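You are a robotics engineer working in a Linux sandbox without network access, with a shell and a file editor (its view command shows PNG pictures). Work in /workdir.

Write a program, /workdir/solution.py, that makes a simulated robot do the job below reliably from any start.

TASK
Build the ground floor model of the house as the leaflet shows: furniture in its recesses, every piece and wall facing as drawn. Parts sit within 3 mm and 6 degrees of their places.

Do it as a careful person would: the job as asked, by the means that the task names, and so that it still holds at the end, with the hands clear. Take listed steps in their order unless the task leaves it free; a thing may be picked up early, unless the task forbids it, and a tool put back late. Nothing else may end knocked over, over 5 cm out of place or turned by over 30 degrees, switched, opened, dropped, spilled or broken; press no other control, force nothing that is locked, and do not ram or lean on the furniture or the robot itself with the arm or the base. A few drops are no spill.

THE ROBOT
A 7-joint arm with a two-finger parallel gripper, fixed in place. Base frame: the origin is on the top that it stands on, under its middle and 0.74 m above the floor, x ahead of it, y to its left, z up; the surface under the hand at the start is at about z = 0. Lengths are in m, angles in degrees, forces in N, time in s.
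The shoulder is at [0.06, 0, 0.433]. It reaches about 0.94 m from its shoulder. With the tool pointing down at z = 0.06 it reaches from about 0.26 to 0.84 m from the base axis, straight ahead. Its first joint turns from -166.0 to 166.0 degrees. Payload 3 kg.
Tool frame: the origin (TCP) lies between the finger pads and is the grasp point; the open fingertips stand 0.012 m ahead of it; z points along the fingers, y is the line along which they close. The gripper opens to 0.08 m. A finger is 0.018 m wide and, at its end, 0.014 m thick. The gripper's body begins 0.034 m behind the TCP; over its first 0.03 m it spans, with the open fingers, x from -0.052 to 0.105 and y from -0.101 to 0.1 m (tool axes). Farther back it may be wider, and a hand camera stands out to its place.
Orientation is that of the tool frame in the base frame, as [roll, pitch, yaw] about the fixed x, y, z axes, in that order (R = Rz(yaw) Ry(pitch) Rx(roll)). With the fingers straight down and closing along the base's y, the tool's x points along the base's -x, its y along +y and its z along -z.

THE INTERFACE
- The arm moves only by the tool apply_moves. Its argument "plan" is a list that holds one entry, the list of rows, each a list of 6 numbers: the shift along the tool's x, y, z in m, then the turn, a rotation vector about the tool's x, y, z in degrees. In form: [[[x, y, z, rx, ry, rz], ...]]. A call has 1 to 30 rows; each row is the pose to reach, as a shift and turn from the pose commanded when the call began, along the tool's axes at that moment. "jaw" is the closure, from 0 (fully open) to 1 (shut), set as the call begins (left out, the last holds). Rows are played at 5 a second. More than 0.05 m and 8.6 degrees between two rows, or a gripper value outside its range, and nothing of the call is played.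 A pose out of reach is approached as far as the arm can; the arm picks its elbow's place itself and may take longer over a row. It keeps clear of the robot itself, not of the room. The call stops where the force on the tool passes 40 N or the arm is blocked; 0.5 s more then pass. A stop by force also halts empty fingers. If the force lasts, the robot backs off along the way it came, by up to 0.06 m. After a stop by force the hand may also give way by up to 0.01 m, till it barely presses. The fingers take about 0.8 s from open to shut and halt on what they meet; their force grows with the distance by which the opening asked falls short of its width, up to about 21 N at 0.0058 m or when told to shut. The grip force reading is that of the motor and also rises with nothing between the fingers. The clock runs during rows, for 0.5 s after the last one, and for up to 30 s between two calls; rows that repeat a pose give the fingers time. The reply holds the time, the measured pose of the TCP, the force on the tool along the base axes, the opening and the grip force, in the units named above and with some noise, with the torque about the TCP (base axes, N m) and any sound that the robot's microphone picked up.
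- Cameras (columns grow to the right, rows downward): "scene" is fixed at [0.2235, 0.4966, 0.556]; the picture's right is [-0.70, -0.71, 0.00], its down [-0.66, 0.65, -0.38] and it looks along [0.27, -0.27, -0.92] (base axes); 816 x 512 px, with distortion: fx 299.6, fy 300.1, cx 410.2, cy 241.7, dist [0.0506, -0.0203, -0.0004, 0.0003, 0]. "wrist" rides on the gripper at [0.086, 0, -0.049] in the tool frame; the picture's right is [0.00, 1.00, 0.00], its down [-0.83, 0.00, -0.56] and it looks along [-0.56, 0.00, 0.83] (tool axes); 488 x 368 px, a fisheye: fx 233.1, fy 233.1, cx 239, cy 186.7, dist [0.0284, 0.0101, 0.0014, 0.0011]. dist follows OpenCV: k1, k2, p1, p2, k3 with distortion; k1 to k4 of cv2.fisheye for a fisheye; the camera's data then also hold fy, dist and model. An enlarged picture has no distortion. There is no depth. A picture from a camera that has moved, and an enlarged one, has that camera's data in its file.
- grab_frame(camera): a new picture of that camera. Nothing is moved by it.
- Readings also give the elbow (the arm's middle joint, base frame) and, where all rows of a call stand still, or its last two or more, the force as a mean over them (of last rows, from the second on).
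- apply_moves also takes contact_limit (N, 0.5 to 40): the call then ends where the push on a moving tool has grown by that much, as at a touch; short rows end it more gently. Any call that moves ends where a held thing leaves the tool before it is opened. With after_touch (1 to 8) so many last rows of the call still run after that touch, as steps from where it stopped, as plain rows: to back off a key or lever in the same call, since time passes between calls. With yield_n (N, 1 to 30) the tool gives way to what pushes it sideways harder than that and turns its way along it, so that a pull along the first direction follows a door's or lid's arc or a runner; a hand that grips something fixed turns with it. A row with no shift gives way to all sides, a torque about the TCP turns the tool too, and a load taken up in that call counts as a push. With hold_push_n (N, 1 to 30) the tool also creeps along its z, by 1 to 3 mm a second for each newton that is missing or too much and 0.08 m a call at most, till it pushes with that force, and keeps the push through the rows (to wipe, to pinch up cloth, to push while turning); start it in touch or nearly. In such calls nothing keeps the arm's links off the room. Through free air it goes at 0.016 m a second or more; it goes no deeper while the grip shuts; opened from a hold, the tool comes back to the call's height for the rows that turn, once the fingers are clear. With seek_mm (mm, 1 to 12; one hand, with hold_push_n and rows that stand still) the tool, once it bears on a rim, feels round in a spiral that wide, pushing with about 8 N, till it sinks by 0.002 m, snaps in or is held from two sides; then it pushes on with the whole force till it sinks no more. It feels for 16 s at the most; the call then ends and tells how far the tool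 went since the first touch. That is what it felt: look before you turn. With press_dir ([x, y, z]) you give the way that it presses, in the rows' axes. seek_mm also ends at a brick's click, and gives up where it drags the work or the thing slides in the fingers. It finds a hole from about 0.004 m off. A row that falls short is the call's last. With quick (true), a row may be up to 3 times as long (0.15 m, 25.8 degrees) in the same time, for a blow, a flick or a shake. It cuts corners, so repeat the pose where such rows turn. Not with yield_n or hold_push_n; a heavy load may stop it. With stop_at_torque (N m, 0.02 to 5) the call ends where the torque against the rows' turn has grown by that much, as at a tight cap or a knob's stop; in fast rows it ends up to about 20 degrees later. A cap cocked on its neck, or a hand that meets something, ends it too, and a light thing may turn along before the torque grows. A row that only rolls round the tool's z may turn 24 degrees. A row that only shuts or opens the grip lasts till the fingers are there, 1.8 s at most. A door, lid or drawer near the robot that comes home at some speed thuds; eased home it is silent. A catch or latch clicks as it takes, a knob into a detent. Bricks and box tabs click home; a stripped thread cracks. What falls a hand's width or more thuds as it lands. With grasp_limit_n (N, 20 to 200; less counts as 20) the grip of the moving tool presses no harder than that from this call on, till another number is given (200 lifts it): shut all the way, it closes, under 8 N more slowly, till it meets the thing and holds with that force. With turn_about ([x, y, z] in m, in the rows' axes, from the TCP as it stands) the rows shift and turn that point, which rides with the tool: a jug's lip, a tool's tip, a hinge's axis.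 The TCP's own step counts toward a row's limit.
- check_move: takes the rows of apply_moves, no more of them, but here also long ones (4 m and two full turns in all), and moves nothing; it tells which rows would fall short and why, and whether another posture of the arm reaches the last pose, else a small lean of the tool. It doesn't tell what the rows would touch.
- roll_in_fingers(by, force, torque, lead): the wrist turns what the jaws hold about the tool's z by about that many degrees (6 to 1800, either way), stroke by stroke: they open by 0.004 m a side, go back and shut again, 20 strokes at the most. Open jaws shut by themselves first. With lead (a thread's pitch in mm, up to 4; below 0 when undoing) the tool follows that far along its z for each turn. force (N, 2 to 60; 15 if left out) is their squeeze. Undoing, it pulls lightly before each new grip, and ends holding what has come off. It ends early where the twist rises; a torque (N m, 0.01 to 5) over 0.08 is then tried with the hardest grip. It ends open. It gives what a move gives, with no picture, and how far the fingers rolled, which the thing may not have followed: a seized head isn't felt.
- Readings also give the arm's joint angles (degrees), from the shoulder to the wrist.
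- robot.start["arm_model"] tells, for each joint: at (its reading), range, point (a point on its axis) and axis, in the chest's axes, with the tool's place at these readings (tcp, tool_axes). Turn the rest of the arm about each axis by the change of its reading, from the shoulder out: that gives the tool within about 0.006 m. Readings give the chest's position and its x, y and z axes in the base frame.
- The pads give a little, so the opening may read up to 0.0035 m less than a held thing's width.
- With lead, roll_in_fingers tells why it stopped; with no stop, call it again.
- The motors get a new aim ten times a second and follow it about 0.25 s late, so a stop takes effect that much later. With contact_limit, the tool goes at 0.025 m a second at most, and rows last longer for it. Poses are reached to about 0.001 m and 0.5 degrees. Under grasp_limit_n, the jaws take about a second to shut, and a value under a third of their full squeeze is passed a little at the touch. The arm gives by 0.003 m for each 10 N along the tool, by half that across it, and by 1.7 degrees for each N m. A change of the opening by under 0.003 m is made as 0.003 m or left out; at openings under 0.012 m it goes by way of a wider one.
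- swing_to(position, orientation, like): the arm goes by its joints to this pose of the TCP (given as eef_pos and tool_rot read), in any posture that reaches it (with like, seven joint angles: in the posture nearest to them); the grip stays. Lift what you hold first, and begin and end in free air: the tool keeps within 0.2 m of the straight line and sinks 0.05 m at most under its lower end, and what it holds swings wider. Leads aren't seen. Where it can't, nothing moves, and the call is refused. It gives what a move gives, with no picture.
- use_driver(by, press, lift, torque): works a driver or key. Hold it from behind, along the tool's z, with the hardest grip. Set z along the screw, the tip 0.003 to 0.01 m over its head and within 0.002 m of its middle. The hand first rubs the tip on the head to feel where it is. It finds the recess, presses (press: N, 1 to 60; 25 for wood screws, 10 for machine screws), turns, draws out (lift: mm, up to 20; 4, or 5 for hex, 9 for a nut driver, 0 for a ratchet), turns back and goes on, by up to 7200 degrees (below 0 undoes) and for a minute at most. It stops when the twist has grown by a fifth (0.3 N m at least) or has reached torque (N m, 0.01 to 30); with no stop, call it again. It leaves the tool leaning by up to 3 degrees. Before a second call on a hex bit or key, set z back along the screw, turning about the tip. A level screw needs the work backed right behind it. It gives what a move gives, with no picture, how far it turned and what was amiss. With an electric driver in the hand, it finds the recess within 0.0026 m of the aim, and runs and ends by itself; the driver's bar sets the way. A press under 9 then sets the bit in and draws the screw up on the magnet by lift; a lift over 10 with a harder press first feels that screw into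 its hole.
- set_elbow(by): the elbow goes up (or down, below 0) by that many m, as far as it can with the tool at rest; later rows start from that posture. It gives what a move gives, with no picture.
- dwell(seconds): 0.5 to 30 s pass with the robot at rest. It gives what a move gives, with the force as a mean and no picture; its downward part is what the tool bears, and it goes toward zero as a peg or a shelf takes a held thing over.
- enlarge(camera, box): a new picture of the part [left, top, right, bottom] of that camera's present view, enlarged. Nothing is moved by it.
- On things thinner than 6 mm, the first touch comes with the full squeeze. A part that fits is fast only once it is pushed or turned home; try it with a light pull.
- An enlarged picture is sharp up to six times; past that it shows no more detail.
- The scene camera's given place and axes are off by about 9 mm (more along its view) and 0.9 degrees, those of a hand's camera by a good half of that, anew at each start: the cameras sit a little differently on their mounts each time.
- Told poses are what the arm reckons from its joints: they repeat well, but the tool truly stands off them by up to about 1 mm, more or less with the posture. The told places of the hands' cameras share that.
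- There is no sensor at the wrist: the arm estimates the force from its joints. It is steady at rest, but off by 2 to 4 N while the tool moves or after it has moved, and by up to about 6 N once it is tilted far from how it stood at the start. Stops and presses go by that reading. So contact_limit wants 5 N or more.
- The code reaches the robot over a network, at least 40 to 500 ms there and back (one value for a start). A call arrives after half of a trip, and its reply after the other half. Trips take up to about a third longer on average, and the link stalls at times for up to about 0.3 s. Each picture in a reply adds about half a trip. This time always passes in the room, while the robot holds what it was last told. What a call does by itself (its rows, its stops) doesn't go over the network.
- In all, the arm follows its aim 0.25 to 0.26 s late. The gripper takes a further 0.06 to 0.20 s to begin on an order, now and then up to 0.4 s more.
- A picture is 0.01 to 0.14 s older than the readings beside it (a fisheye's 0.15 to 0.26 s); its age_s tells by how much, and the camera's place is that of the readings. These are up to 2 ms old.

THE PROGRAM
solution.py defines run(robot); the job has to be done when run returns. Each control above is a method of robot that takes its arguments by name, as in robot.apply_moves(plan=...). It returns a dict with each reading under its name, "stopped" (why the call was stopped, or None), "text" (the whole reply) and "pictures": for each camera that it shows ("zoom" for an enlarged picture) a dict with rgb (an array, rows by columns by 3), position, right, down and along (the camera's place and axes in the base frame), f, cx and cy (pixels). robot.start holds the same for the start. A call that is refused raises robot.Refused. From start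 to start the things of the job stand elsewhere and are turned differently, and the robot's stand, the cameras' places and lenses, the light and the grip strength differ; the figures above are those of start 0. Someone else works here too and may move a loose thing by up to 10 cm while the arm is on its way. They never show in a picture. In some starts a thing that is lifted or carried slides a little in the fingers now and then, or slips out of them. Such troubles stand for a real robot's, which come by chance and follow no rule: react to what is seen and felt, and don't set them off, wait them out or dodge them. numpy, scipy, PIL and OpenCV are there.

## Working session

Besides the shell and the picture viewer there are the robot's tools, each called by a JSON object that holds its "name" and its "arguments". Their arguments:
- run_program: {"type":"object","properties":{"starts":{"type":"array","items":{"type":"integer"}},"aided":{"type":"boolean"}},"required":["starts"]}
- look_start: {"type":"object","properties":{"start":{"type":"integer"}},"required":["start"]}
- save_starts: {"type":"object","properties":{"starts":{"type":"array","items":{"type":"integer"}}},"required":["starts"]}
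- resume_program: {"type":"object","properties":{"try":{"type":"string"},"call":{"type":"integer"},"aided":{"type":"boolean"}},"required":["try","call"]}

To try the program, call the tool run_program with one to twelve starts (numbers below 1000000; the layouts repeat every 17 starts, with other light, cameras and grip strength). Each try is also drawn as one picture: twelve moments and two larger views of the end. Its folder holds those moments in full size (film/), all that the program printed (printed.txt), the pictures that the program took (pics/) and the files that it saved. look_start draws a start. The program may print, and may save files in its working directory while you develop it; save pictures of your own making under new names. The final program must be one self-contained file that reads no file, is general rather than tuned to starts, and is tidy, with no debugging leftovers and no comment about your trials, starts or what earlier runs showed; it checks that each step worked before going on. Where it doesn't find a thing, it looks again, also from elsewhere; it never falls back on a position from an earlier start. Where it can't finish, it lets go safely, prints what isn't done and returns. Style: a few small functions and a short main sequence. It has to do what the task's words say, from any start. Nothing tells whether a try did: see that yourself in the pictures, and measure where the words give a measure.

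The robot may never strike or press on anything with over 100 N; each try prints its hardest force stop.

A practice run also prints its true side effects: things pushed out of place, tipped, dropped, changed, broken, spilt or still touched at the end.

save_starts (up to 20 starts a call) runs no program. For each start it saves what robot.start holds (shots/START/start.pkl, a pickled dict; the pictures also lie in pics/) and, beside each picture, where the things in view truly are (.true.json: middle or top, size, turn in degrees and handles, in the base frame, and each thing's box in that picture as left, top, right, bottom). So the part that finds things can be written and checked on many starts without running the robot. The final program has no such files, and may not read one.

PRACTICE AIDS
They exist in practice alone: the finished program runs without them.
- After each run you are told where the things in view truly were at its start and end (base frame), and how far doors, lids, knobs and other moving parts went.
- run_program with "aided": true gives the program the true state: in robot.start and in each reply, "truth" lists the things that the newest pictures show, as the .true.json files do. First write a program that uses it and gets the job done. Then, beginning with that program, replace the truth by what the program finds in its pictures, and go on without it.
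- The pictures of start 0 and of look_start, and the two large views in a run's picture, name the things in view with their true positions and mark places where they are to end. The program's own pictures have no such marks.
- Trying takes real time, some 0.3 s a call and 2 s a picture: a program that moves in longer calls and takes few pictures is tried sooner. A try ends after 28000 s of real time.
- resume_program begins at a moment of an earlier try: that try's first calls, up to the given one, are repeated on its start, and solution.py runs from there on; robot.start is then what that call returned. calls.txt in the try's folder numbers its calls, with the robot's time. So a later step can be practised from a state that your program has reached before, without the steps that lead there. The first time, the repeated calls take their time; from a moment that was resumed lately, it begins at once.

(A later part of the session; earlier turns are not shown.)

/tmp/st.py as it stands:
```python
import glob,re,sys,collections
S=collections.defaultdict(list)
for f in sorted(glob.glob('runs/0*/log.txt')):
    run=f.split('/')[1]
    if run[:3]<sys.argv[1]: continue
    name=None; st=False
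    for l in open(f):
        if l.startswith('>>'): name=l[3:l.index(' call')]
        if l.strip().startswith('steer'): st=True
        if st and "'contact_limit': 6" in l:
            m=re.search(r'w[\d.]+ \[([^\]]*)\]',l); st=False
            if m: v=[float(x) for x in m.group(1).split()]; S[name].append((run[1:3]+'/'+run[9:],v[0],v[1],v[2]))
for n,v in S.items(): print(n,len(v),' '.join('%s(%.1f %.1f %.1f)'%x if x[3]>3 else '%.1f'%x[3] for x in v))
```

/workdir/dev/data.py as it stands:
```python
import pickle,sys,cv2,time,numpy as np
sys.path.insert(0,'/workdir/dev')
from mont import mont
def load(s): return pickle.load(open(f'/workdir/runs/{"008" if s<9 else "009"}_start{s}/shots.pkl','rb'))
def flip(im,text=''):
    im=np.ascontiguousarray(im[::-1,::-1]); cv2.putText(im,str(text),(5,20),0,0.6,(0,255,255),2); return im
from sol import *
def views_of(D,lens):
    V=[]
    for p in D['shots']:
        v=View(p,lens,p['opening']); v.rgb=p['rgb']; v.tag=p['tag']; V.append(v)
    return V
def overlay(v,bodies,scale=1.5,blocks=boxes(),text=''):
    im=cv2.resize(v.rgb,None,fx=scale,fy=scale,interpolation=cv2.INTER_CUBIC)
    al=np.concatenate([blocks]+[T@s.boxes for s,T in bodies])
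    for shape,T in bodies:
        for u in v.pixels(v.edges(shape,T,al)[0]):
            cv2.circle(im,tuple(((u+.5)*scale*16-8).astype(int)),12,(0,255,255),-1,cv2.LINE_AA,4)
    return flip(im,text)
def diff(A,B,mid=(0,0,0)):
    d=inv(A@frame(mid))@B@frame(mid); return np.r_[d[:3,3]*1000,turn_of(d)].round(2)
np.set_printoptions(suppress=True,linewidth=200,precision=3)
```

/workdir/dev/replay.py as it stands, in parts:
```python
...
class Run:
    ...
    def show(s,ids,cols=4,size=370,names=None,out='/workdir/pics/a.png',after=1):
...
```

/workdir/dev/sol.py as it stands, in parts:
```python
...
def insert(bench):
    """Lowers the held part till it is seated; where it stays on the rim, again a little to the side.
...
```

```bash
cd /workdir; ls runs/020_start28; tail -qn1 runs/020*/log.txt; dev/lg 020_start28 170 | grep -v "contact_limit': 7\|seated True" | sed -n '/>> staircase/,$p' | head -110
```

```text
calls.txt
film
film.png
log.pkl
log.txt
pics
printed.txt
solution.py
real 1465 cpu 343 mem 777
real 1144 cpu 257 mem 730
real 1176 cpu 257 mem 704
real 1135 cpu 254 mem 735
real 3040 cpu 750 mem 894
real 1215 cpu 280 mem 731
>> staircase call 171 real 535
  plan staircase PARK c14.0 tilt 33 44 w26.0 o42.0 a181 [ 1. -4. 24.] in [-24.  14.  42.] up [ 0.  0. 50.] 18s
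    #176 apply_moves {'contact_limit': 8} F [2.3, -0.2, 0.0] w51.5   
    #184 apply_moves {'contact_limit': 6} F [1.8, -2.4, 2.3] w25.6 [ 0.1  0.  -1.8 -0.2 -0.   0.1] stopped in row 14: touch 
== staircase None cpu 22
>> staircase call 186 real 603
  recognise staircase [43, 44] 0.35 0.23 [505.5   8.8  27. ] yaw 104.3 tilt 0.4
  recognise staircase [43, 44, 45] 0.34 0.22 [505.2   9.2  26.6] yaw 104.0 tilt 0.2
  seated False
  plan staircase final c3.4 tilt 0 0 w26.0 o33.0 a339 [ 0.  0. 22.] in [-0.  0. 50.] up [ 0.  0. 50.] 1s
    #201 apply_moves {'contact_limit': 8} F [-0.2, -2.0, 2.3] w41.8   
    #204 apply_moves {} F [1.3, 1.6, 1.0] w0.0 [-16.1 -98.2  57.1  -0.8  -0.3  48. ] stopped in row 19: the held thing left the tool; the commanded pose is now the measur
  !! put the arm was stopped on its way
  !! install the arm was stopped on its way
  recognise staircase [49, 50] 0.39 0.21 [603.4  22.6  13.1] yaw 86.6 tilt 90.3
  find_again staircase True [549. 102.  94.] cpu 4
>> staircase call 218 real 657
  seated False
  plan staircase PARK c22.6 tilt 15 75 w9.0 o16.0 a59 [ 6. 22. 58.] in [12.  5. 48.] up [ 0.  0. 50.] 6s
    #224 apply_moves {'contact_limit': 8} F [0.5, -2.4, 1.9] w25.9   
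    #235 apply_moves {'contact_limit': 6} F [0.8, 0.5, 1.9] w8.3 [-0.  -0.1  1.4 -0.1  0.1  0.1] stopped in row 14: touch 
== staircase None cpu 6
  review: missing ['staircase', 'lounge wall', 'spine wall', 'front door wall', 'kitchen wall', 'patio door wall', 'gable wall']
>> staircase call 241 real 711
  recognise staircase [56, 57] 0.30 0.23 [507.4   8.4  27. ] yaw -0.7 tilt 0.5
  recognise staircase [56, 57, 58] 0.29 0.21 [507.3   8.6  26.9] yaw -0.7 tilt 0.5
  seated False
  plan staircase final c3.0 tilt 1 0 w26.0 o33.0 a343 [ 0.  2. 22.] in [ 0.  0. 50.] up [ 0.  0. 50.] 1s
    #258 apply_moves {'contact_limit': 8} F [0.5, 0.9, 2.0] w43.2   
    #270 apply_moves {'contact_limit': 6} F [1.1, -1.3, 1.4] w25.9 [ 0.4  0.5  1.4 -0.1 -0.1 -0.1] stopped in row 9: touch 
== staircase None cpu 7
>> lounge wall call 273 real 786
  recognise lounge wall [63, 64] 0.31 0.29 [166.6 415.9  40. ] yaw 5.7 tilt 0.6
  recognise lounge wall [63, 64, 65] 0.31 0.28 [167.3 415.7  39.4] yaw 5.7 tilt 0.7
  plan lounge wall final c4.7 tilt 1 0 w6.0 o13.0 a359 [-30.   0.  56.] in [ 0. -1. 50.] up [ 0.  0. 50.] 17s
    #292 apply_moves {'contact_limit': 8} F [0.1, 0.6, 2.7] w22.7   
    #304 apply_moves {'contact_limit': 6} F [1.0, -1.8, 2.2] w5.8 [ 0.5  0.1 -0.3 -0.6 -0.5  0.1] stopped in row 12: touch 
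== lounge wall None cpu 22
>> spine wall call 307 real 872
  recognise spine wall [70, 71] 0.35 0.32 [173.9 366.3  36.1] yaw 5.7 tilt 1.6
  recognise spine wall [70, 71, 72] 0.41 0.35 [172.2 365.6  39.3] yaw 5.9 tilt 0.5
  plan spine wall final c4.9 tilt 0 0 w6.0 o13.0 a280 [30.  0. 56.] in [-0. -0. 50.] up [ 0.  0. 50.] 18s
    #322 apply_moves {'contact_limit': 8} F [1.0, 0.8, 1.9] w22.7   
    #333 apply_moves {'contact_limit': 6} F [-0.1, 0.6, 1.6] w5.8 [ 0.3 -0.2 -0.2  0.3  0.2  0.2] stopped in row 13: touch 
== spine wall None cpu 23
>> front door wall call 336 real 962
  recognise front door wall [77, 78] 0.32 0.27 [177.4 315.9  38.3] yaw 5.8 tilt 0.7
  recognise front door wall [77, 78, 79] 0.30 0.25 [177.8 316.2  39.4] yaw 5.8 tilt 0.3
  plan front door wall final c5.2 tilt 0 0 w6.0 o13.0 a280 [30.  0. 56.] in [ 0. -0. 50.] up [ 0.  0. 50.] 25s
    #353 apply_moves {'contact_limit': 8} F [0.6, -0.7, 2.1] w22.7   
    #365 apply_moves {'contact_limit': 6} F [0.5, 1.6, 1.1] w5.8 [-0.5 -0.   2.6  0.   0.3 -0.2] stopped in row 10: touch 
== front door wall None cpu 31
>> kitchen wall call 368 real 1058
  recognise kitchen wall [84, 85] 0.38 0.31 [750.7 307.3  31.7] yaw -1.6 tilt 0.6
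  plan kitchen wall final c2.1 tilt 1 0 w6.0 o13.0 a216 [ 0.  0. 50.] in [ 1.  0. 50.] up [ 0.  0. 50.] 21s
    #379 apply_moves {'contact_limit': 8} F [0.5, 0.6, 0.6] w22.7   
    #392 apply_moves {'contact_limit': 6} F [0.4, 0.5, 2.4] w5.4 [-0.5 -0.4  0.3  0.3  0.   0.3] stopped in row 25: touch 
== kitchen wall None cpu 24
>> patio door wall call 395 real 1135
  recognise patio door wall [90, 91] 0.40 0.39 [753.5 357.4  27.4] yaw -1.6 tilt 0.9
  recognise patio door wall [90, 91, 92] 0.30 0.26 [754.7 357.2  37.1] yaw -1.5 tilt 1.3
  plan patio door wall final c5.2 tilt 1 0 w6.0 o13.0 a359 [-30.   0.  48.] in [ 0. -1. 50.] up [ 0.  0. 50.] 15s
    #412 apply_moves {'contact_limit': 8} F [1.8, 1.1, 0.4] w23.4   
    #424 apply_moves {'contact_limit': 6} F [1.3, -0.5, 2.9] w5.4 [0.2 0.2 4.2 0.1 0.2 0.2] stopped in row 21: touch 
    #430 apply_moves {'contact_limit': 6} F [0.7, -0.2, 2.4] w5.4 [ 0.6  0.6  4.3 -0.1  0.2 -0.3] stopped in row 21: touch 
    #437 apply_moves {'contact_limit': 6} F [1.3, 1.9, 2.5] w5.4 [-0.8  0.2  4.3 -0.2  0.2  0.2] stopped in row 21: touch 
    #443 apply_moves {'contact_limit': 6} F [0.7, 0.2, 2.2] w5.4 [-0.4  1.3  4.2 -0.   0.3  0.1] stopped in row 21: touch 
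    #451 apply_moves {'contact_limit': 6} F [0.0, 2.0, 0.7] w5.4 [ 0.  -1.3 26.8  0.3 -0.4 -0.1] stopped in row 5: touch 
    #460 apply_moves {'contact_limit': 6} F [0.9, 0.5, 1.6] w5.4 [ 1.3  1.4  4.8 -0.2 -0.   0.1] stopped in row 22: touch 
    #467 apply_moves {'contact_limit': 6} F [2.0, 2.4, 3.0] w5.4 [-0.3 -0.7  4.8 -0.   0.3 -0.2] stopped in row 21: touch 
    #476 apply_moves {'contact_limit': 6} F [-1.5, 0.7, 1.4] w5.4 [ 0.6 -0.8 -0.1 -0.1 -0.3  0.5] stopped in row 24: touch 
== patio door wall None cpu 20
>> gable wall call 479 real 1384
  recognise gable wall [104, 105] 0.40 0.34 [755.8 407.1  37.3] yaw -1.5 tilt 1.0
  plan gable wall final c7.7 tilt 15 15 w6.0 o13.0 a320 [12.  0. 50.] in [-13.  -0.  48.] up [ 0.  0. 50.] 14s
    #490 apply_moves {'contact_limit': 8} F [-0.2, 0.8, 0.8] w22.3   
    #503 apply_moves {'contact_limit': 6} F [0.6, -2.6, 0.6] w5.4 [-0.3 -1.  27.2 -0.8  0.4 -1. ] stopped in row 6: touch 
    #511 apply_moves {'contact_limit': 6} F [4.4, 1.0, 3.1] w5.8 [ 0.6 -1.2 27.6 -1.1  0.2 -1.4] stopped in row 5: touch 
    #520 apply_moves {'contact_limit': 6} F [-0.1, 0.7, 3.1] w5.4 [-0.1  5.6 27.8  0.4 -0.1  0.5] stopped in row 3: touch 
    #529 apply_moves {'contact_limit': 6} F [0.6, 0.5, 2.1] w5.4 [ 0.7  0.9 27.7  0.2  0.   0.1] stopped in row 4: touch 
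    #537 apply_moves {'contact_limit': 6} F [-0.9, -1.0, 3.0] w5.4 [ 0.2 -1.9 27.4 -0.4 -0.2 -0.2] stopped in row 5: touch 
    #543 apply_moves {'contact_limit': 6} F [0.0, 0.2, 3.8] w5.4 [ 1.   0.8 27.7  0.1 -0.   0.4] stopped in row 5: touch 
    #551 apply_moves {'contact_limit': 6} F [0.8, -0.6, 2.5] w5.4 [-0.2 -1.  27.3  0.1  0.  -0.1] stopped in row 5: touch 
    #559 apply_moves {'contact_limit': 6} F [-0.5, -0.1, 2.2] w5.4 [ 0.6 -1.3 27.4 -0.2 -0.2  0.2] stopped in row 4: touch 
    #565 apply_moves {'contact_limit': 6} F [2.0, 0.1, 2.4] w5.4 [-1.   0.4 27.1 -0.4 -0.  -0.3] stopped in row 4: touch 
    #573 apply_moves {'contact_limit': 6} F [-0.4, -1.6, 0.5] w5.4 [ 1.7 -0.4 28.5 -0.1  0.4 -0. ] stopped in row 4: touch 
    #581 apply_moves {'contact_limit': 6} F [0.7, 0.3, 2.3] w5.4 [-0.8 -0.3 29.4 -0.1  0.3  0. ] stopped in row 3: touch 
  !! put it does not go in
  !! install it does not go in
    #584 apply_moves {} F [1.2, 0.6, 1.2] w0.0 [-10.2 -22.8 119.9   0.3   1.4  -8.3] heard: thud stopped in row 25: the held thing left the tool; the commanded pose is no
  !! put the arm was stopped on its way
  !! empty_hand the arm was stopped on its way
  recognise gable wall [121, 122] 0.44 0.35 [527.8  48.   27.9] yaw 165.5 tilt 0.1
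  find_again gable wall True [505.  34. 170.] cpu 4
>> gable wall call 595 real 1701
  seated False
  plan gable wall final c7.1 tilt 0 0 w6.0 o13.0 a359 [-48.   0.  48.] in [ 0.  0. 50.] up [ 0.  0. 50.] 1s
    #599 apply_moves {'contact_limit': 8} F [0.0, 2.0, 3.5] w23.0   
    #612 apply_moves {'contact_limit': 6} F [0.8, 1.4, 3.5] w5.4 [ 0.2  0.6 30.9 -0.3  0.1 -0.2] stopped in row 4: touch 
    #618 apply_moves {'contact_limit': 6} F [0.1, 0.7, 2.9] w5.4 [ 1.1 -0.  31.4 -0.1  0.2  0.1] stopped in row 4: touch 
    #627 apply_moves {'contact_limit': 6} F [1.6, 3.8, 5.1] w5.4 [-0.3  0.6 31.6 -0.2 -0.1 -0.3] stopped in row 4: touch 
  !! put it met something on the way down
  !! install it met something on the way down
    #637 apply_moves {'contact_limit': 6} F [-1.2, -0.5, 2.6] w5.4 [ 0.3 -0.2  0.3  0.3 -0.2  0.2] stopped in row 13: touch 
  seated False
  seated False
  seated False
  seated False
  seated False
  seated False
```

View /workdir/runs/020_start28/film.png

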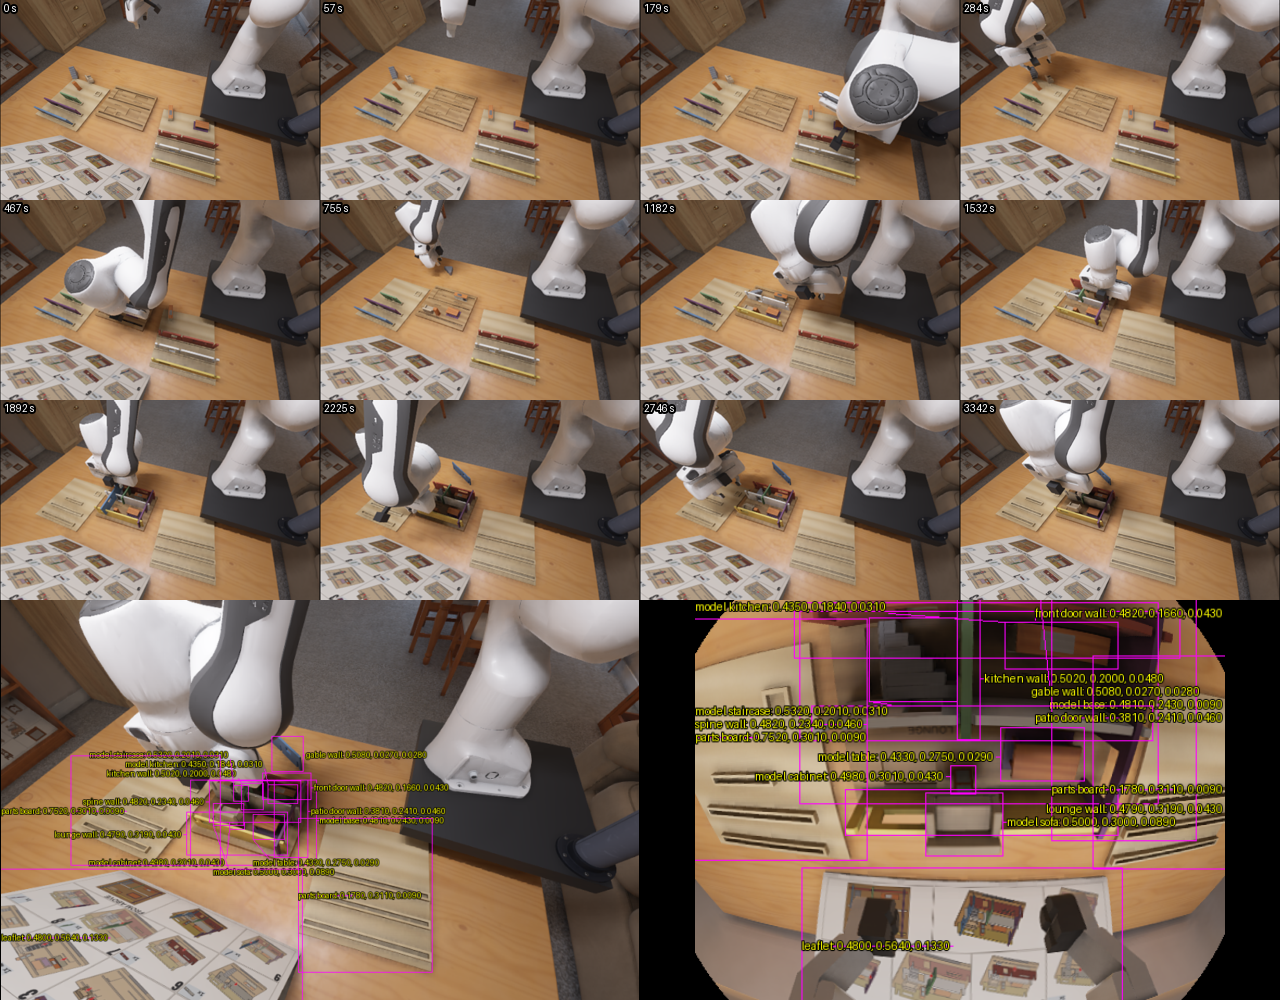

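```bash
cd /workdir && cut -c1-150 runs/020_start28/log.txt | grep -v "'jaw'" | sed -n '/>> gable wall call 479/,/#537/p' | head -42;  cut -c1-150 runs/020_start28/log.txt | grep -v "'jaw'" | sed -n '/#637/,/>> sofa/p' | head -60; cat > /tmp/a.py <<'E'
import sys; sys.path.insert(0,'/workdir/dev')
from replay import *
R=Run('020_start28')
R.show([103,108,109,110,118,125,130,131],cols=4,size=480,names=[])
E
python3 /tmp/a.py
```

```text
>> gable wall call 479 real 1384
  recognise gable wall [104, 105] 0.40 0.34 [755.8 407.1  37.3] yaw -1.5 tilt 1.0
  plan gable wall final c7.7 tilt 15 15 w6.0 o13.0 a320 [12.  0. 50.] in [-13.  -0.  48.] up [ 0.  0. 50.] 14s
    fit approach gable wall v [106] q 0.84 [ 0.5 -0.6  0.5 -1.3 -0.9 -0.1]
    fit approach gable wall v [106, 104, 105] q 0.73 [ 0.  -0.1 -0.4 -0.5 -0.  -0. ]
    #490 apply_moves {'contact_limit': 8} F [-0.2, 0.8, 0.8] w22.3   
    fit sight gable wall v [107] q 0.74 [-0.9  0.4 -0.2 -0.1  0.3  0.1]
    fit sight base v [107] q 0.69 [-1.2  1.1 -0.   0.  -0.   0.3]
    #497 apply_moves {'contact_limit': 7} F [-0.5, -0.6, 1.7] w5.4 [ 0.4 -0.7 33.7 -0.   0.2  0.1]  
    fit sight gable wall v [108] q 0.71 [-0.   0.1  0.   0.   0.2 -0.1]
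    fit sight base v [108] q 0.66 [-3.9  0.  -0.   0.   0.  -0.1]
    #499 apply_moves {'contact_limit': 7} F [5.2, -0.5, 1.9] w5.4 [-0.9 -2.  32.6 -0.6 -0.1 -0.1]  
    steer [ 0.1 -0.2 -0.1 -0.6  0.1 -0.7]
    #503 apply_moves {'contact_limit': 6} F [0.6, -2.6, 0.6] w5.4 [-0.3 -1.  27.2 -0.8  0.4 -1. ] stopped in row 6: touch 
    #505 apply_moves {'contact_limit': 7} F [3.5, -0.7, 1.8] w5.4 [-0.2 -1.1 33.1 -0.  -0.1 -0.3]  
    fit sight gable wall v [109] q 0.72 [ 0.1 -0.2 -0.4 -0.2  0.1 -0.1]
    fit sight base v [109] q 0.68 [-2.6 -0.4 -0.   0.  -0.  -0. ]
    #507 apply_moves {'contact_limit': 7} F [9.0, -0.1, 3.3] w5.8 [ 0.3 -1.7 33.7 -0.6 -0.2 -0.5]  
    steer [ 0.3 -0.2  0.9 -1.1  0.1 -0.8]
    #511 apply_moves {'contact_limit': 6} F [4.4, 1.0, 3.1] w5.8 [ 0.6 -1.2 27.6 -1.1  0.2 -1.4] stopped in row 5: touch 
    #513 apply_moves {'contact_limit': 7} F [3.5, 0.9, 3.1] w5.4 [-0.2 -1.  33.8 -0.3  0.1 -0.5]  
    fit sight gable wall v [110] q 0.72 [-0.1 -0.2 -0.2 -0.2 -0.  -0.2]
    fit sight base v [110] q 0.70 [-2.5  1.   0.  -0.   0.   0.1]
    #515 apply_moves {'contact_limit': 7} F [7.2, 0.6, 3.9] w5.8 [-1.4 -2.8 33.1 -0.5 -0.2 -0.4]  
    steer [ 0.8  5.5 -2.3  0.3 -0.1  0.6]
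    #520 apply_moves {'contact_limit': 6} F [-0.1, 0.7, 3.1] w5.4 [-0.1  5.6 27.8  0.4 -0.1  0.5] stopped in row 3: touch 
    #522 apply_moves {'contact_limit': 7} F [-1.3, 1.2, 0.8] w5.4 [ 0.8  0.4 32.6 -0.2 -0.3  0. ]  
    fit sight gable wall v [111] q 0.76 [0.5 0.2 0.  0.  0.  0.2]
    fit sight base v [111] q 0.62 [-4.6  0.1  0.  -0.  -0.   0.7]
    #524 apply_moves {'contact_limit': 7} F [1.4, 1.6, 1.2] w5.4 [-0.7  0.8 32.5  0.2  0.3  0. ]  
    steer [-0.1  0.6 -0.5  0.2  0.3  0. ]
    #529 apply_moves {'contact_limit': 6} F [0.6, 0.5, 2.1] w5.4 [ 0.7  0.9 27.7  0.2  0.   0.1] stopped in row 4: touch 
    #531 apply_moves {'contact_limit': 7} F [-0.3, 1.2, 2.6] w5.4 [-0.4 -0.2 33.3  0.2  0.1  0.1]  
    fit sight gable wall v [112] q 0.73 [-0.1  0.2  0.1  0.1 -0.2  0.1]
    fit sight base v [112] q 0.65 [-5.1  0.1  0.   0.  -0.  -0.1]
    #533 apply_moves {'contact_limit': 7} F [1.1, -1.4, 1.5] w5.4 [ 0.3 -0.8 31.5 -0.4  0.2 -0.3]  
    steer [-0.3 -0.2  0.4 -0.4  0.2 -0.3]
    #537 apply_moves {'contact_limit': 6} F [-0.9, -1.0, 3.0] w5.4 [ 0.2 -1.9 27.4 -0.4 -0.2 -0.2] stopped in row 5: touch 
    #637 apply_moves {'contact_limit': 6} F [-1.2, -0.5, 2.6] w5.4 [ 0.3 -0.2  0.3  0.3 -0.2  0.2] stopped in row 13: touch 
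    fit review base v [131, 132] q 0.39 [-1.3 -0.8 -0.   0.   0.  -0. ]
    fit is_seated base v [131, 132] q 0.42 [-2.2  0.1 -0.1  0.  -0.   0. ]
    fit is_seated cabinet v [131, 132] q 0.50 [ 1.3  1.3 -1.   3.5 -1.1  0. ]
  seated False
    fit is_seated base v [131, 132] q 0.42 [-2.2  0.1 -0.1  0.  -0.   0. ]
    fit is_seated front door wall v [131, 132] q 0.49 [-0.3  0.4 -0.6  0.9  0.1  0. ]
  seated True
    fit is_seated base v [131, 132] q 0.42 [-2.2  0.1 -0.1  0.  -0.   0. ]
    fit is_seated kitchen v [131, 132] q 0.41 [ 1.6 -0.6  0.6 -0.8  1.1  0.3]
  seated False
    fit is_seated base v [131, 132] q 0.42 [-2.2  0.1 -0.1  0.  -0.   0. ]
    fit is_seated kitchen wall v [131, 132] q 0.25 [-0.1 -1.3  1.5 -1.3 -1.1 -1.6]
  seated False
    fit is_seated base v [131, 132] q 0.42 [-2.2  0.1 -0.1  0.  -0.   0. ]
    fit is_seated lounge wall v [131, 132] q 0.54 [ 1.5 -0.1 -0.1  0.1 -0.   0. ]
  seated False
    fit is_seated base v [131, 132] q 0.42 [-2.2  0.1 -0.1  0.  -0.   0. ]
    fit is_seated patio door wall v [131, 132] q 0.11 [-0.5  0.5  0.1 -0.   0.2 -0.8]
  seated False
    fit is_seated base v [131, 132] q 0.42 [-2.2  0.1 -0.1  0.  -0.   0. ]
    fit is_seated sofa v [131, 132] q 0.35 [ 1.4 -1.6  0.3  0.3 -1.4  0.8]
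  seated False
    fit is_seated base v [131, 132] q 0.42 [-2.2  0.1 -0.1  0.  -0.   0. ]
    fit is_seated spine wall v [131, 132] q 0.46 [ 1.6  0.4  1.8  0.9 -1.7  0. ]
  seated False
    fit is_seated base v [131, 132] q 0.42 [-2.2  0.1 -0.1  0.  -0.   0. ]
    fit is_seated staircase v [131, 132] q 0.41 [ 3.3 -1.6 -2.1 -2.2 -2.3  1.7]
  seated False
    fit is_seated base v [131, 132] q 0.42 [-2.2  0.1 -0.1  0.  -0.   0. ]
    fit is_seated table v [131, 132] q 0.35 [ 2.1  0.   0.4  0.1 -0.5 -0.3]
  seated False
  review: missing ['sofa', 'table', 'cabinet', 'kitchen', 'staircase', 'lounge wall', 'spine wall', 'kitchen wall', 'patio door wall', 'gable wall']
>> sofa call 646 real 1858
```

View /workdir/pics/a.png

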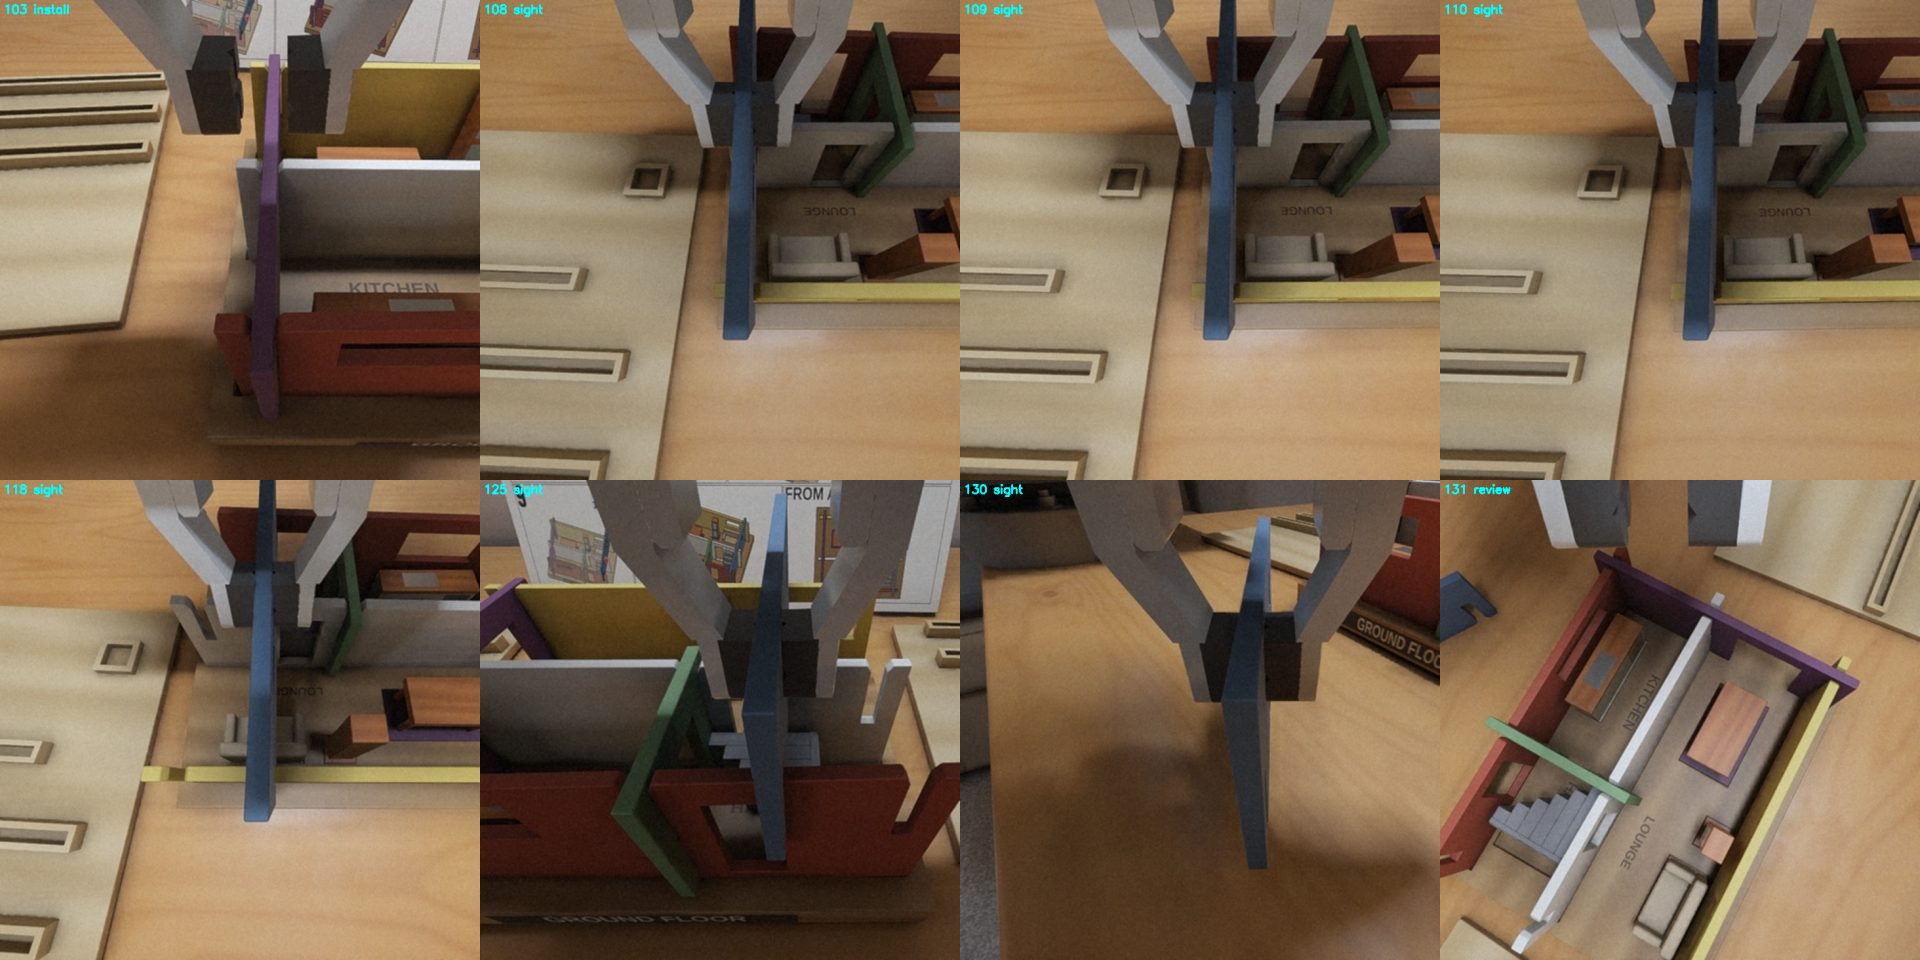

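```bash
cd /workdir && grep -n "v \[8[0-9]\]" runs/020_start28/log.txt | cut -c1-120; cat > /tmp/a.py <<'E'
import sys; sys.path.insert(0,'/workdir/dev')
from replay import *
R=Run('020_start28')
R.show([83,89,95,108],cols=2,size=700,after=0)
E
python3 /tmp/a.py
```

```text
224:    fit approach front door wall v [80] q 0.69 [0.  0.8 0.2 0.3 0.  0. ]
228:    fit sight front door wall v [81] q 0.76 [-0.7  0.5  0.3 -0.1  0.4 -0.1]
229:    fit sight base v [81] q 0.74 [ 0.  -0.4 -0.  -0.  -0.   0.1]
231:    fit sight front door wall v [82] q 0.71 [ 0.3 -0.2  0.  -0.1 -0.2  0.1]
232:    fit sight base v [82] q 0.74 [ 0.5  0.9 -0.  -0.   0.  -0.2]
237:    fit is_seated base v [83] q 0.72 [-0.3 -0.5 -0.3 -0.   0.   0. ]
238:    fit is_seated front door wall v [83] q 0.68 [ 0.8 -0.   0.8  0.3 -0.7  0.1]
245:    fit approach kitchen wall v [86] q 0.62 [ 1.  -0.6  2.7  0.2  0.8  0.2]
249:    fit sight kitchen wall v [87] q 0.48 [ 1.  -0.3  1.9 -0.1  0.5  0.2]
250:    fit sight base v [87] q 0.67 [-0.2 -0.8 -0.   0.   0.   0. ]
252:    fit sight kitchen wall v [88] q 0.64 [ 0.4 -0.   1.5 -0.   0.5  0. ]
253:    fit sight base v [88] q 0.62 [ 0.6  0.3 -0.   0.   0.  -0.1]
258:    fit is_seated base v [89] q 0.63 [-0.3  0.4 -0.6 -0.  -0.   0.2]
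259:    fit is_seated kitchen wall v [89] q 0.69 [-0.5  0.5  1.   0.8  1.   0.4]
```

View /workdir/pics/a.png

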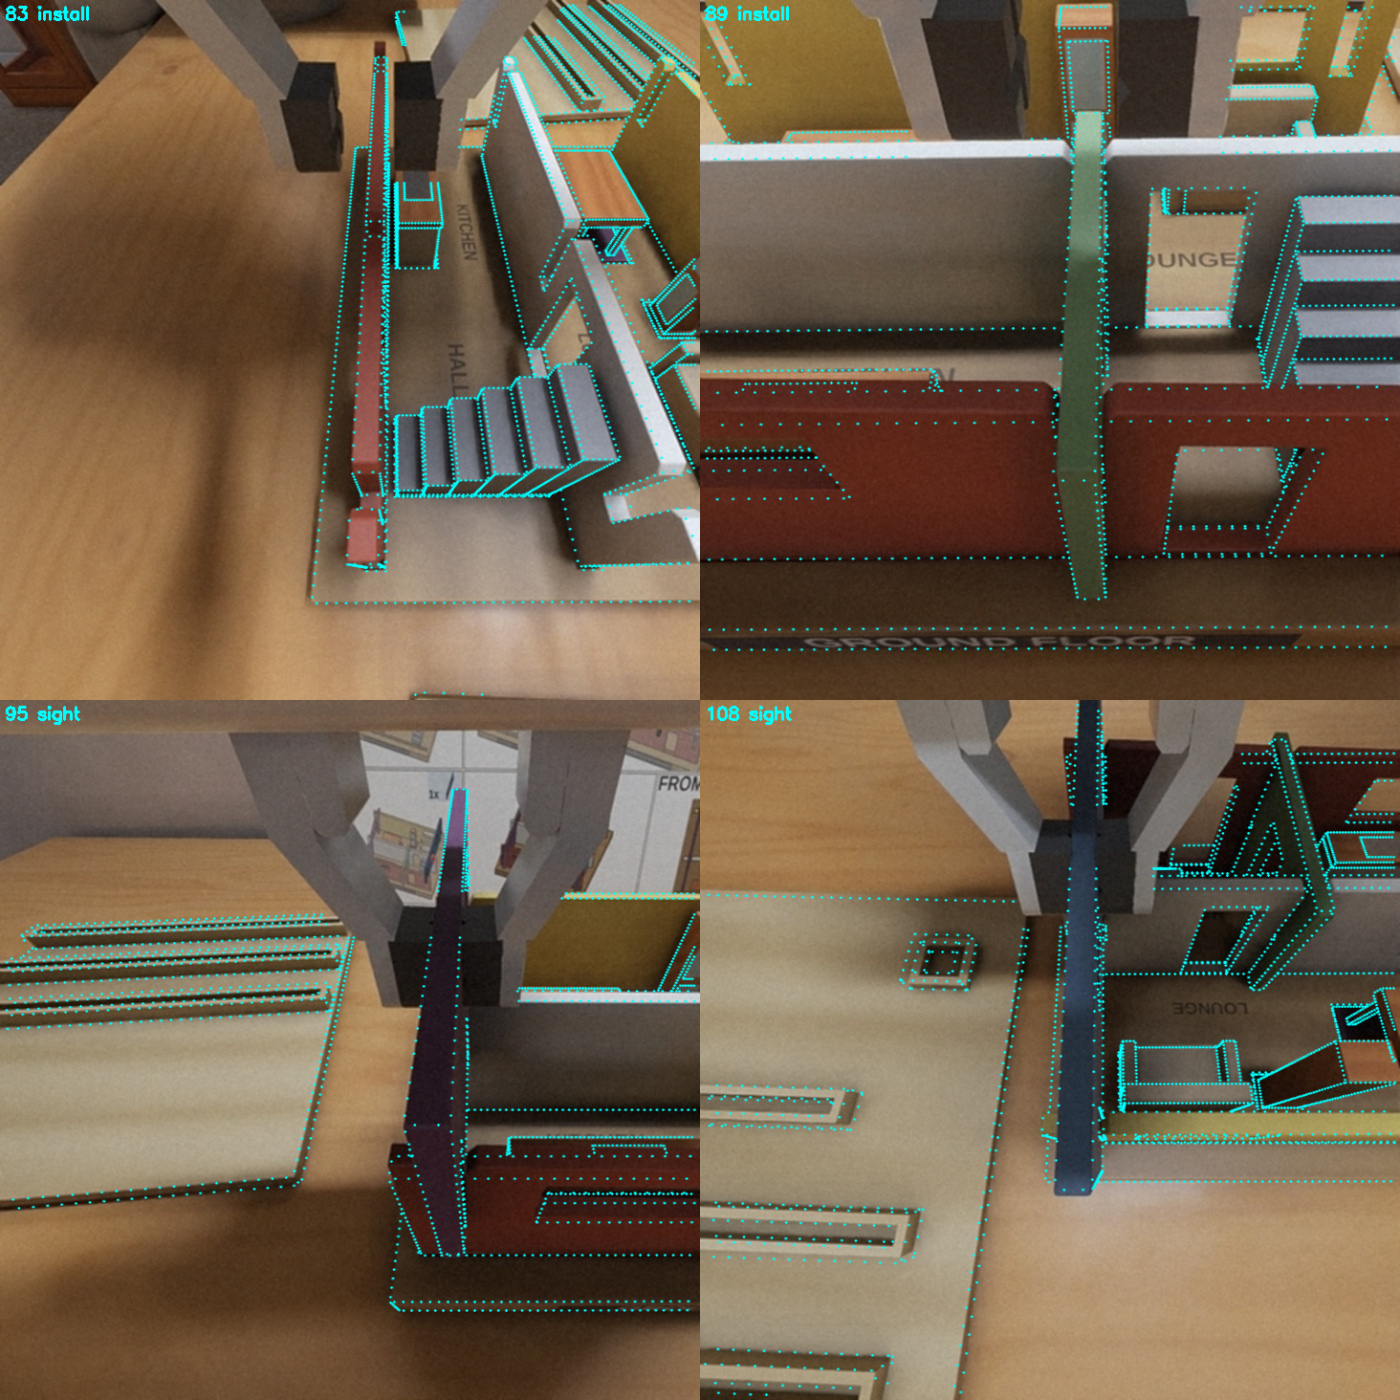

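```bash
cd /workdir && cut -c1-160 runs/020_start19/log.txt | grep -v "'jaw'\|large\|is_seated\|seated True\|fit sight base" | sed -n '/>> cabinet/,/>> kitchen/p' | head -70; python3 /tmp/st.py 020
```

```text
>> cabinet call 122 real 411
  plan cabinet final c1.9 tilt 0 0 w12.8 o19.8 a312 [ 0.  0. 49.] in [ 0.  0. 50.] up [ 0.  0. 50.] 4s
    fit approach cabinet v [31] q 0.76 [-1.3  0.4  1.7  0.1  1.4  0.3]
    fit approach cabinet v [31, 21, 22] q 0.63 [ 0.   0.2  0.2 -0.   0.1 -0.2]
    #127 apply_moves {'contact_limit': 8} F [0.7, 2.6, -0.5] w30.2   
    fit sight cabinet v [32] q 0.42 [ 0.3 -0.  -0.  -0.   0.2 -0. ]
    #135 apply_moves {'contact_limit': 7} F [0.0, 1.1, 0.5] w12.0 [ 0.9  0.8 12.6 -0.   0.  -0.2] stopped in row 13: touch 
  !! put it met something on the way down
  !! install it met something on the way down
    fit sight cabinet v [33] q 0.56 [-0.4 -0.  -0.2 -0.   0.4 -0. ]
    #142 apply_moves {'contact_limit': 7} F [-1.4, 1.0, 0.5] w0.0 [ 0.1 -0.2 45.   0.2  0.1 -0.1] stopped in row 8: the held thing left the tool; the commanded 
  !! put the hand is empty
  !! empty_hand the hand is empty
  recognise cabinet [36, 37] 0.34 0.24 [561.2  30.3   8.2] yaw 89.4 tilt 92.3
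  recognise cabinet [36, 37, 38] 0.40 0.22 [561.2  30.4   8. ] yaw 89.6 tilt 92.6
  find_again cabinet True [500.  22. 105.] cpu 5
>> cabinet call 160 real 475
  seated False
  plan cabinet PARK c15.6 tilt 25 68 w15.8 o22.8 a148 [ 0. 10. 39.] in [21. -0. 45.] up [ 0.  0. 50.] 4s
    fit approach cabinet v [39] q 0.06 [-0.6  0.2  0.1 -0.2  1.4  0. ]
  !! take it has moved
  !! install it has moved
>> cabinet call 163 real 484
  recognise cabinet [40, 41] 0.03 0.03 [542.5  43.2  27.5] yaw 123.2 tilt 136.5
  recognise cabinet [44, 45] 0.35 0.25 [506.  101.9   8.8] yaw 82.8 tilt 91.3
  recognise cabinet [44, 45, 46] 0.38 0.25 [505.7 102.1   8.2] yaw 83.1 tilt 92.6
  find_again cabinet True [561.  30.   8.] cpu 5
  seated False
  plan cabinet PARK c17.9 tilt 18 75 w15.8 o32.0 a98 [-0. 10. 47.] in [14. -5. 48.] up [ 0.  0. 50.] 5s
    fit approach cabinet v [47] q 0.82 [ 0.5 -0.2 -0.1  0.2 -0.1  0.2]
    fit approach cabinet v [47, 44, 45, 46] q 0.64 [ 0.1 -0.   0.1 -0.1  0.1  0.3]
    #189 apply_moves {'contact_limit': 8} F [-2.4, 0.6, 0.8] w42.0   
    fit sight cabinet v [48] q 0.31 [-1.4  1.2 -0.6  0.5 -0.   0. ]
    #198 apply_moves {'contact_limit': 7} F [-0.6, 0.5, 0.5] w15.3 [-0.3 -0.4 15.1 -0.1 -0.1  0.1]  
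    fit sight cabinet v [49] q 0.40 [-0.6  0.2 -0.3  0.1 -0.  -0. ]
    #200 apply_moves {'contact_limit': 6} F [-1.8, -0.9, 1.7] w15.3 [ 0.4 -0.4 -6.1 -0.3  0.2 -0.3]  
== cabinet None cpu 13
    fit review base v [50, 51] q 0.76 [-0.  -0.2  0.2  0.   0.  -0.1]
  review: missing ['cabinet', 'kitchen', 'staircase', 'lounge wall', 'spine wall', 'front door wall', 'kitchen wall', 'patio door wall', 'gable wall']
>> cabinet call 208 real 556
  recognise cabinet [52, 53] 0.10 0.10 [486.4   5.9  29.9] yaw -96.0 tilt 19.9
  recognise cabinet [56, 57] 0.41 0.29 [467.9   7.4   7.7] yaw -96.0 tilt 92.4
  find_again cabinet True [501.  25.  29.] cpu 3
  seated False
  plan cabinet PARK c32.5 tilt 55 45 w15.8 o36.0 a32 [-1. 12. 42.] in [-35.  21.  29.] up [ 0.  0. 50.] 5s
    fit approach cabinet v [58] q 0.75 [-0.1 -0.2 -0.9  0.8  0.2 -1.4]
    fit approach cabinet v [58, 56, 57] q 0.69 [-0.   0.3 -0.1  0.3  0.1 -0.4]
    #232 apply_moves {'contact_limit': 8} F [-0.6, 2.1, 1.2] w46.3   
    fit sight cabinet v [59] q 0.22 [-0.8 -0.1 -0.3 -0.   0.1 -0. ]
    #238 apply_moves {'contact_limit': 7} F [-0.9, 0.9, 0.6] w15.5 [ 0.4 -0.7 15.8 -0.3 -0.1 -0. ]  
    fit sight cabinet v [60] q 0.15 [-0.3 -0.1 -0.1 -0.  -0.   0. ]
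    #240 apply_moves {'contact_limit': 6} F [-1.6, 2.1, 1.9] w15.5 [-1.  -1.5 12.9  0.9  0.3 -0.1] stopped in row 6: touch 
== cabinet None cpu 12
>> cabinet call 242 real 618
  recognise cabinet [61, 62] 0.38 0.25 [482.4  24.3   7.7] yaw -135.5 tilt 92.8
  seated False
  plan cabinet PARK c19.0 tilt 18 76 w15.8 o32.0 a96 [-0. 10. 51.] in [-8. 13. 48.] up [ 0.  0. 50.] 5s
    fit approach cabinet v [63] q 0.74 [ 0.1 -0.  -0.7 -0.2 -0.  -0.3]
    fit approach cabinet v [63, 61, 62] q 0.76 [ 0.   0.3 -0.1  0.2  0.  -0.1]
    #256 apply_moves {'contact_limit': 8} F [-1.2, 0.8, 1.1] w42.5   
    fit sight cabinet v [64] q 0.33 [-1.5  0.6 -0.7 -0.3 -0.1 -0. ]
    #262 apply_moves {'contact_limit': 7} F [-0.7, -0.1, 2.3] w0.0 [  0.1 -11.7  58.2 -11.   -0.2  -2.6] stopped in row 4: the held thing left the tool; the com
  !! put the hand is empty
  !! install the hand is empty
  recognise cabinet [67, 68] 0.30 0.25 [520.9 -35.7   8.1] yaw -143.5 tilt 92.3
  recognise cabinet [67, 68, 69] 0.29 0.25 [520.8 -35.8   8.1] yaw -143.5 tilt 92.6
  find_again cabinet True [510.  21. 115.] cpu 5
>> cabinet call 279 real 688
  seated False
  plan cabinet PARK c15.9 tilt 18 75 w15.8 o22.8 a148 [  0. -10.  47.] in [  9. -12.  48.] up [ 0.  0. 50.] 5s
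sofa 10 1.6 1.2 20/23(-0.4 0.0 3.6) 20/23(0.6 -0.6 5.5) 2.0 20/26(0.5 -0.3 5.0) 20/26(0.9 -0.2 6.6) 2.5 1.5 1.3
table 7 1.0 0.9 1.1 1.3 1.2 20/41(-0.1 0.6 5.4) 1.2
cabinet 8 1.1 1.3 0.8 20/26(0.5 -0.3 3.3) 20/26(1.0 -0.3 3.5) 0.4 0.5 1.0
kitchen 6 0.9 0.8 0.8 0.6 0.7 0.9
staircase 7 2.0 20/21(0.4 0.5 4.0) 1.7 2.0 1.6 1.4 1.5
lounge wall 6 0.4 1.8 -0.4 1.9 -0.3 0.3
spine wall 6 20/19(-0.5 -0.1 3.2) 1.1 -0.2 1.1 -0.2 0.7
front door wall 11 0.2 20/21(0.3 -0.1 4.5) 20/21(1.1 0.0 8.1) 20/21(-1.9 -0.0 4.1) 20/21(-0.9 1.2 4.1) 20/21(-0.6 -0.6 6.0) 1.7 2.8 -0.1 2.6 0.2
kitchen wall 6 1.7 0.0 1.8 0.3 0.3 0.2
patio door wall 23 20/19(0.3 0.2 5.0) 20/19(0.7 0.1 4.6) 20/19(-0.2 0.4 4.8) 20/19(0.6 0.3 4.5) -0.8 0.2 20/23(-1.0 -0.3 5.4) 20/23(0.2 -0.2 5.5) 20/23(-1.7 0.0 5.5) 20/23(-0.9 1.0 5.8) 20/23(-0.8 -0.4 24.5) 20/23(-0.3 0.4 10.5) 0.3 -0.3 20/28(0.2 0.2 4.2) 20/28(0.6 0.6 4.3) 20/28(-0.8 0.2 4.3) 20/28(-0.4 1.3 4.2) 20/28(0.0 -1.3 26.8) 20/28(1.3 1.4 4.8) 20/28(-0.3 -0.7 4.8) -0.1 -0.1
gable wall 19 0.3 0.0 -0.4 -0.3 20/28(-0.3 -1.0 27.2) 20/28(0.6 -1.2 27.6) 20/28(-0.1 5.6 27.8) 20/28(0.7 0.9 27.7) 20/28(0.2 -1.9 27.4) 20/28(1.0 0.8 27.7) 20/28(-0.2 -1.0 27.3) 20/28(0.6 -1.3 27.4) 20/28(-1.0 0.4 27.1) 20/28(1.7 -0.4 28.5) 20/28(-0.8 -0.3 29.4) 20/28(0.2 0.6 30.9) 20/28(1.1 -0.0 31.4) 20/28(-0.3 0.6 31.6) 1.0
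```

```bash
cd /workdir && cat > /tmp/a.py <<'E'
import sys; sys.path.insert(0,'/workdir/dev')
from replay import *
R=Run('020_start19')
R.show([32,33,47,48,49,59,60,64],cols=4,size=440,after=0,names=['cabinet'])
E
python3 /tmp/a.py
```

```text
(no output)
```

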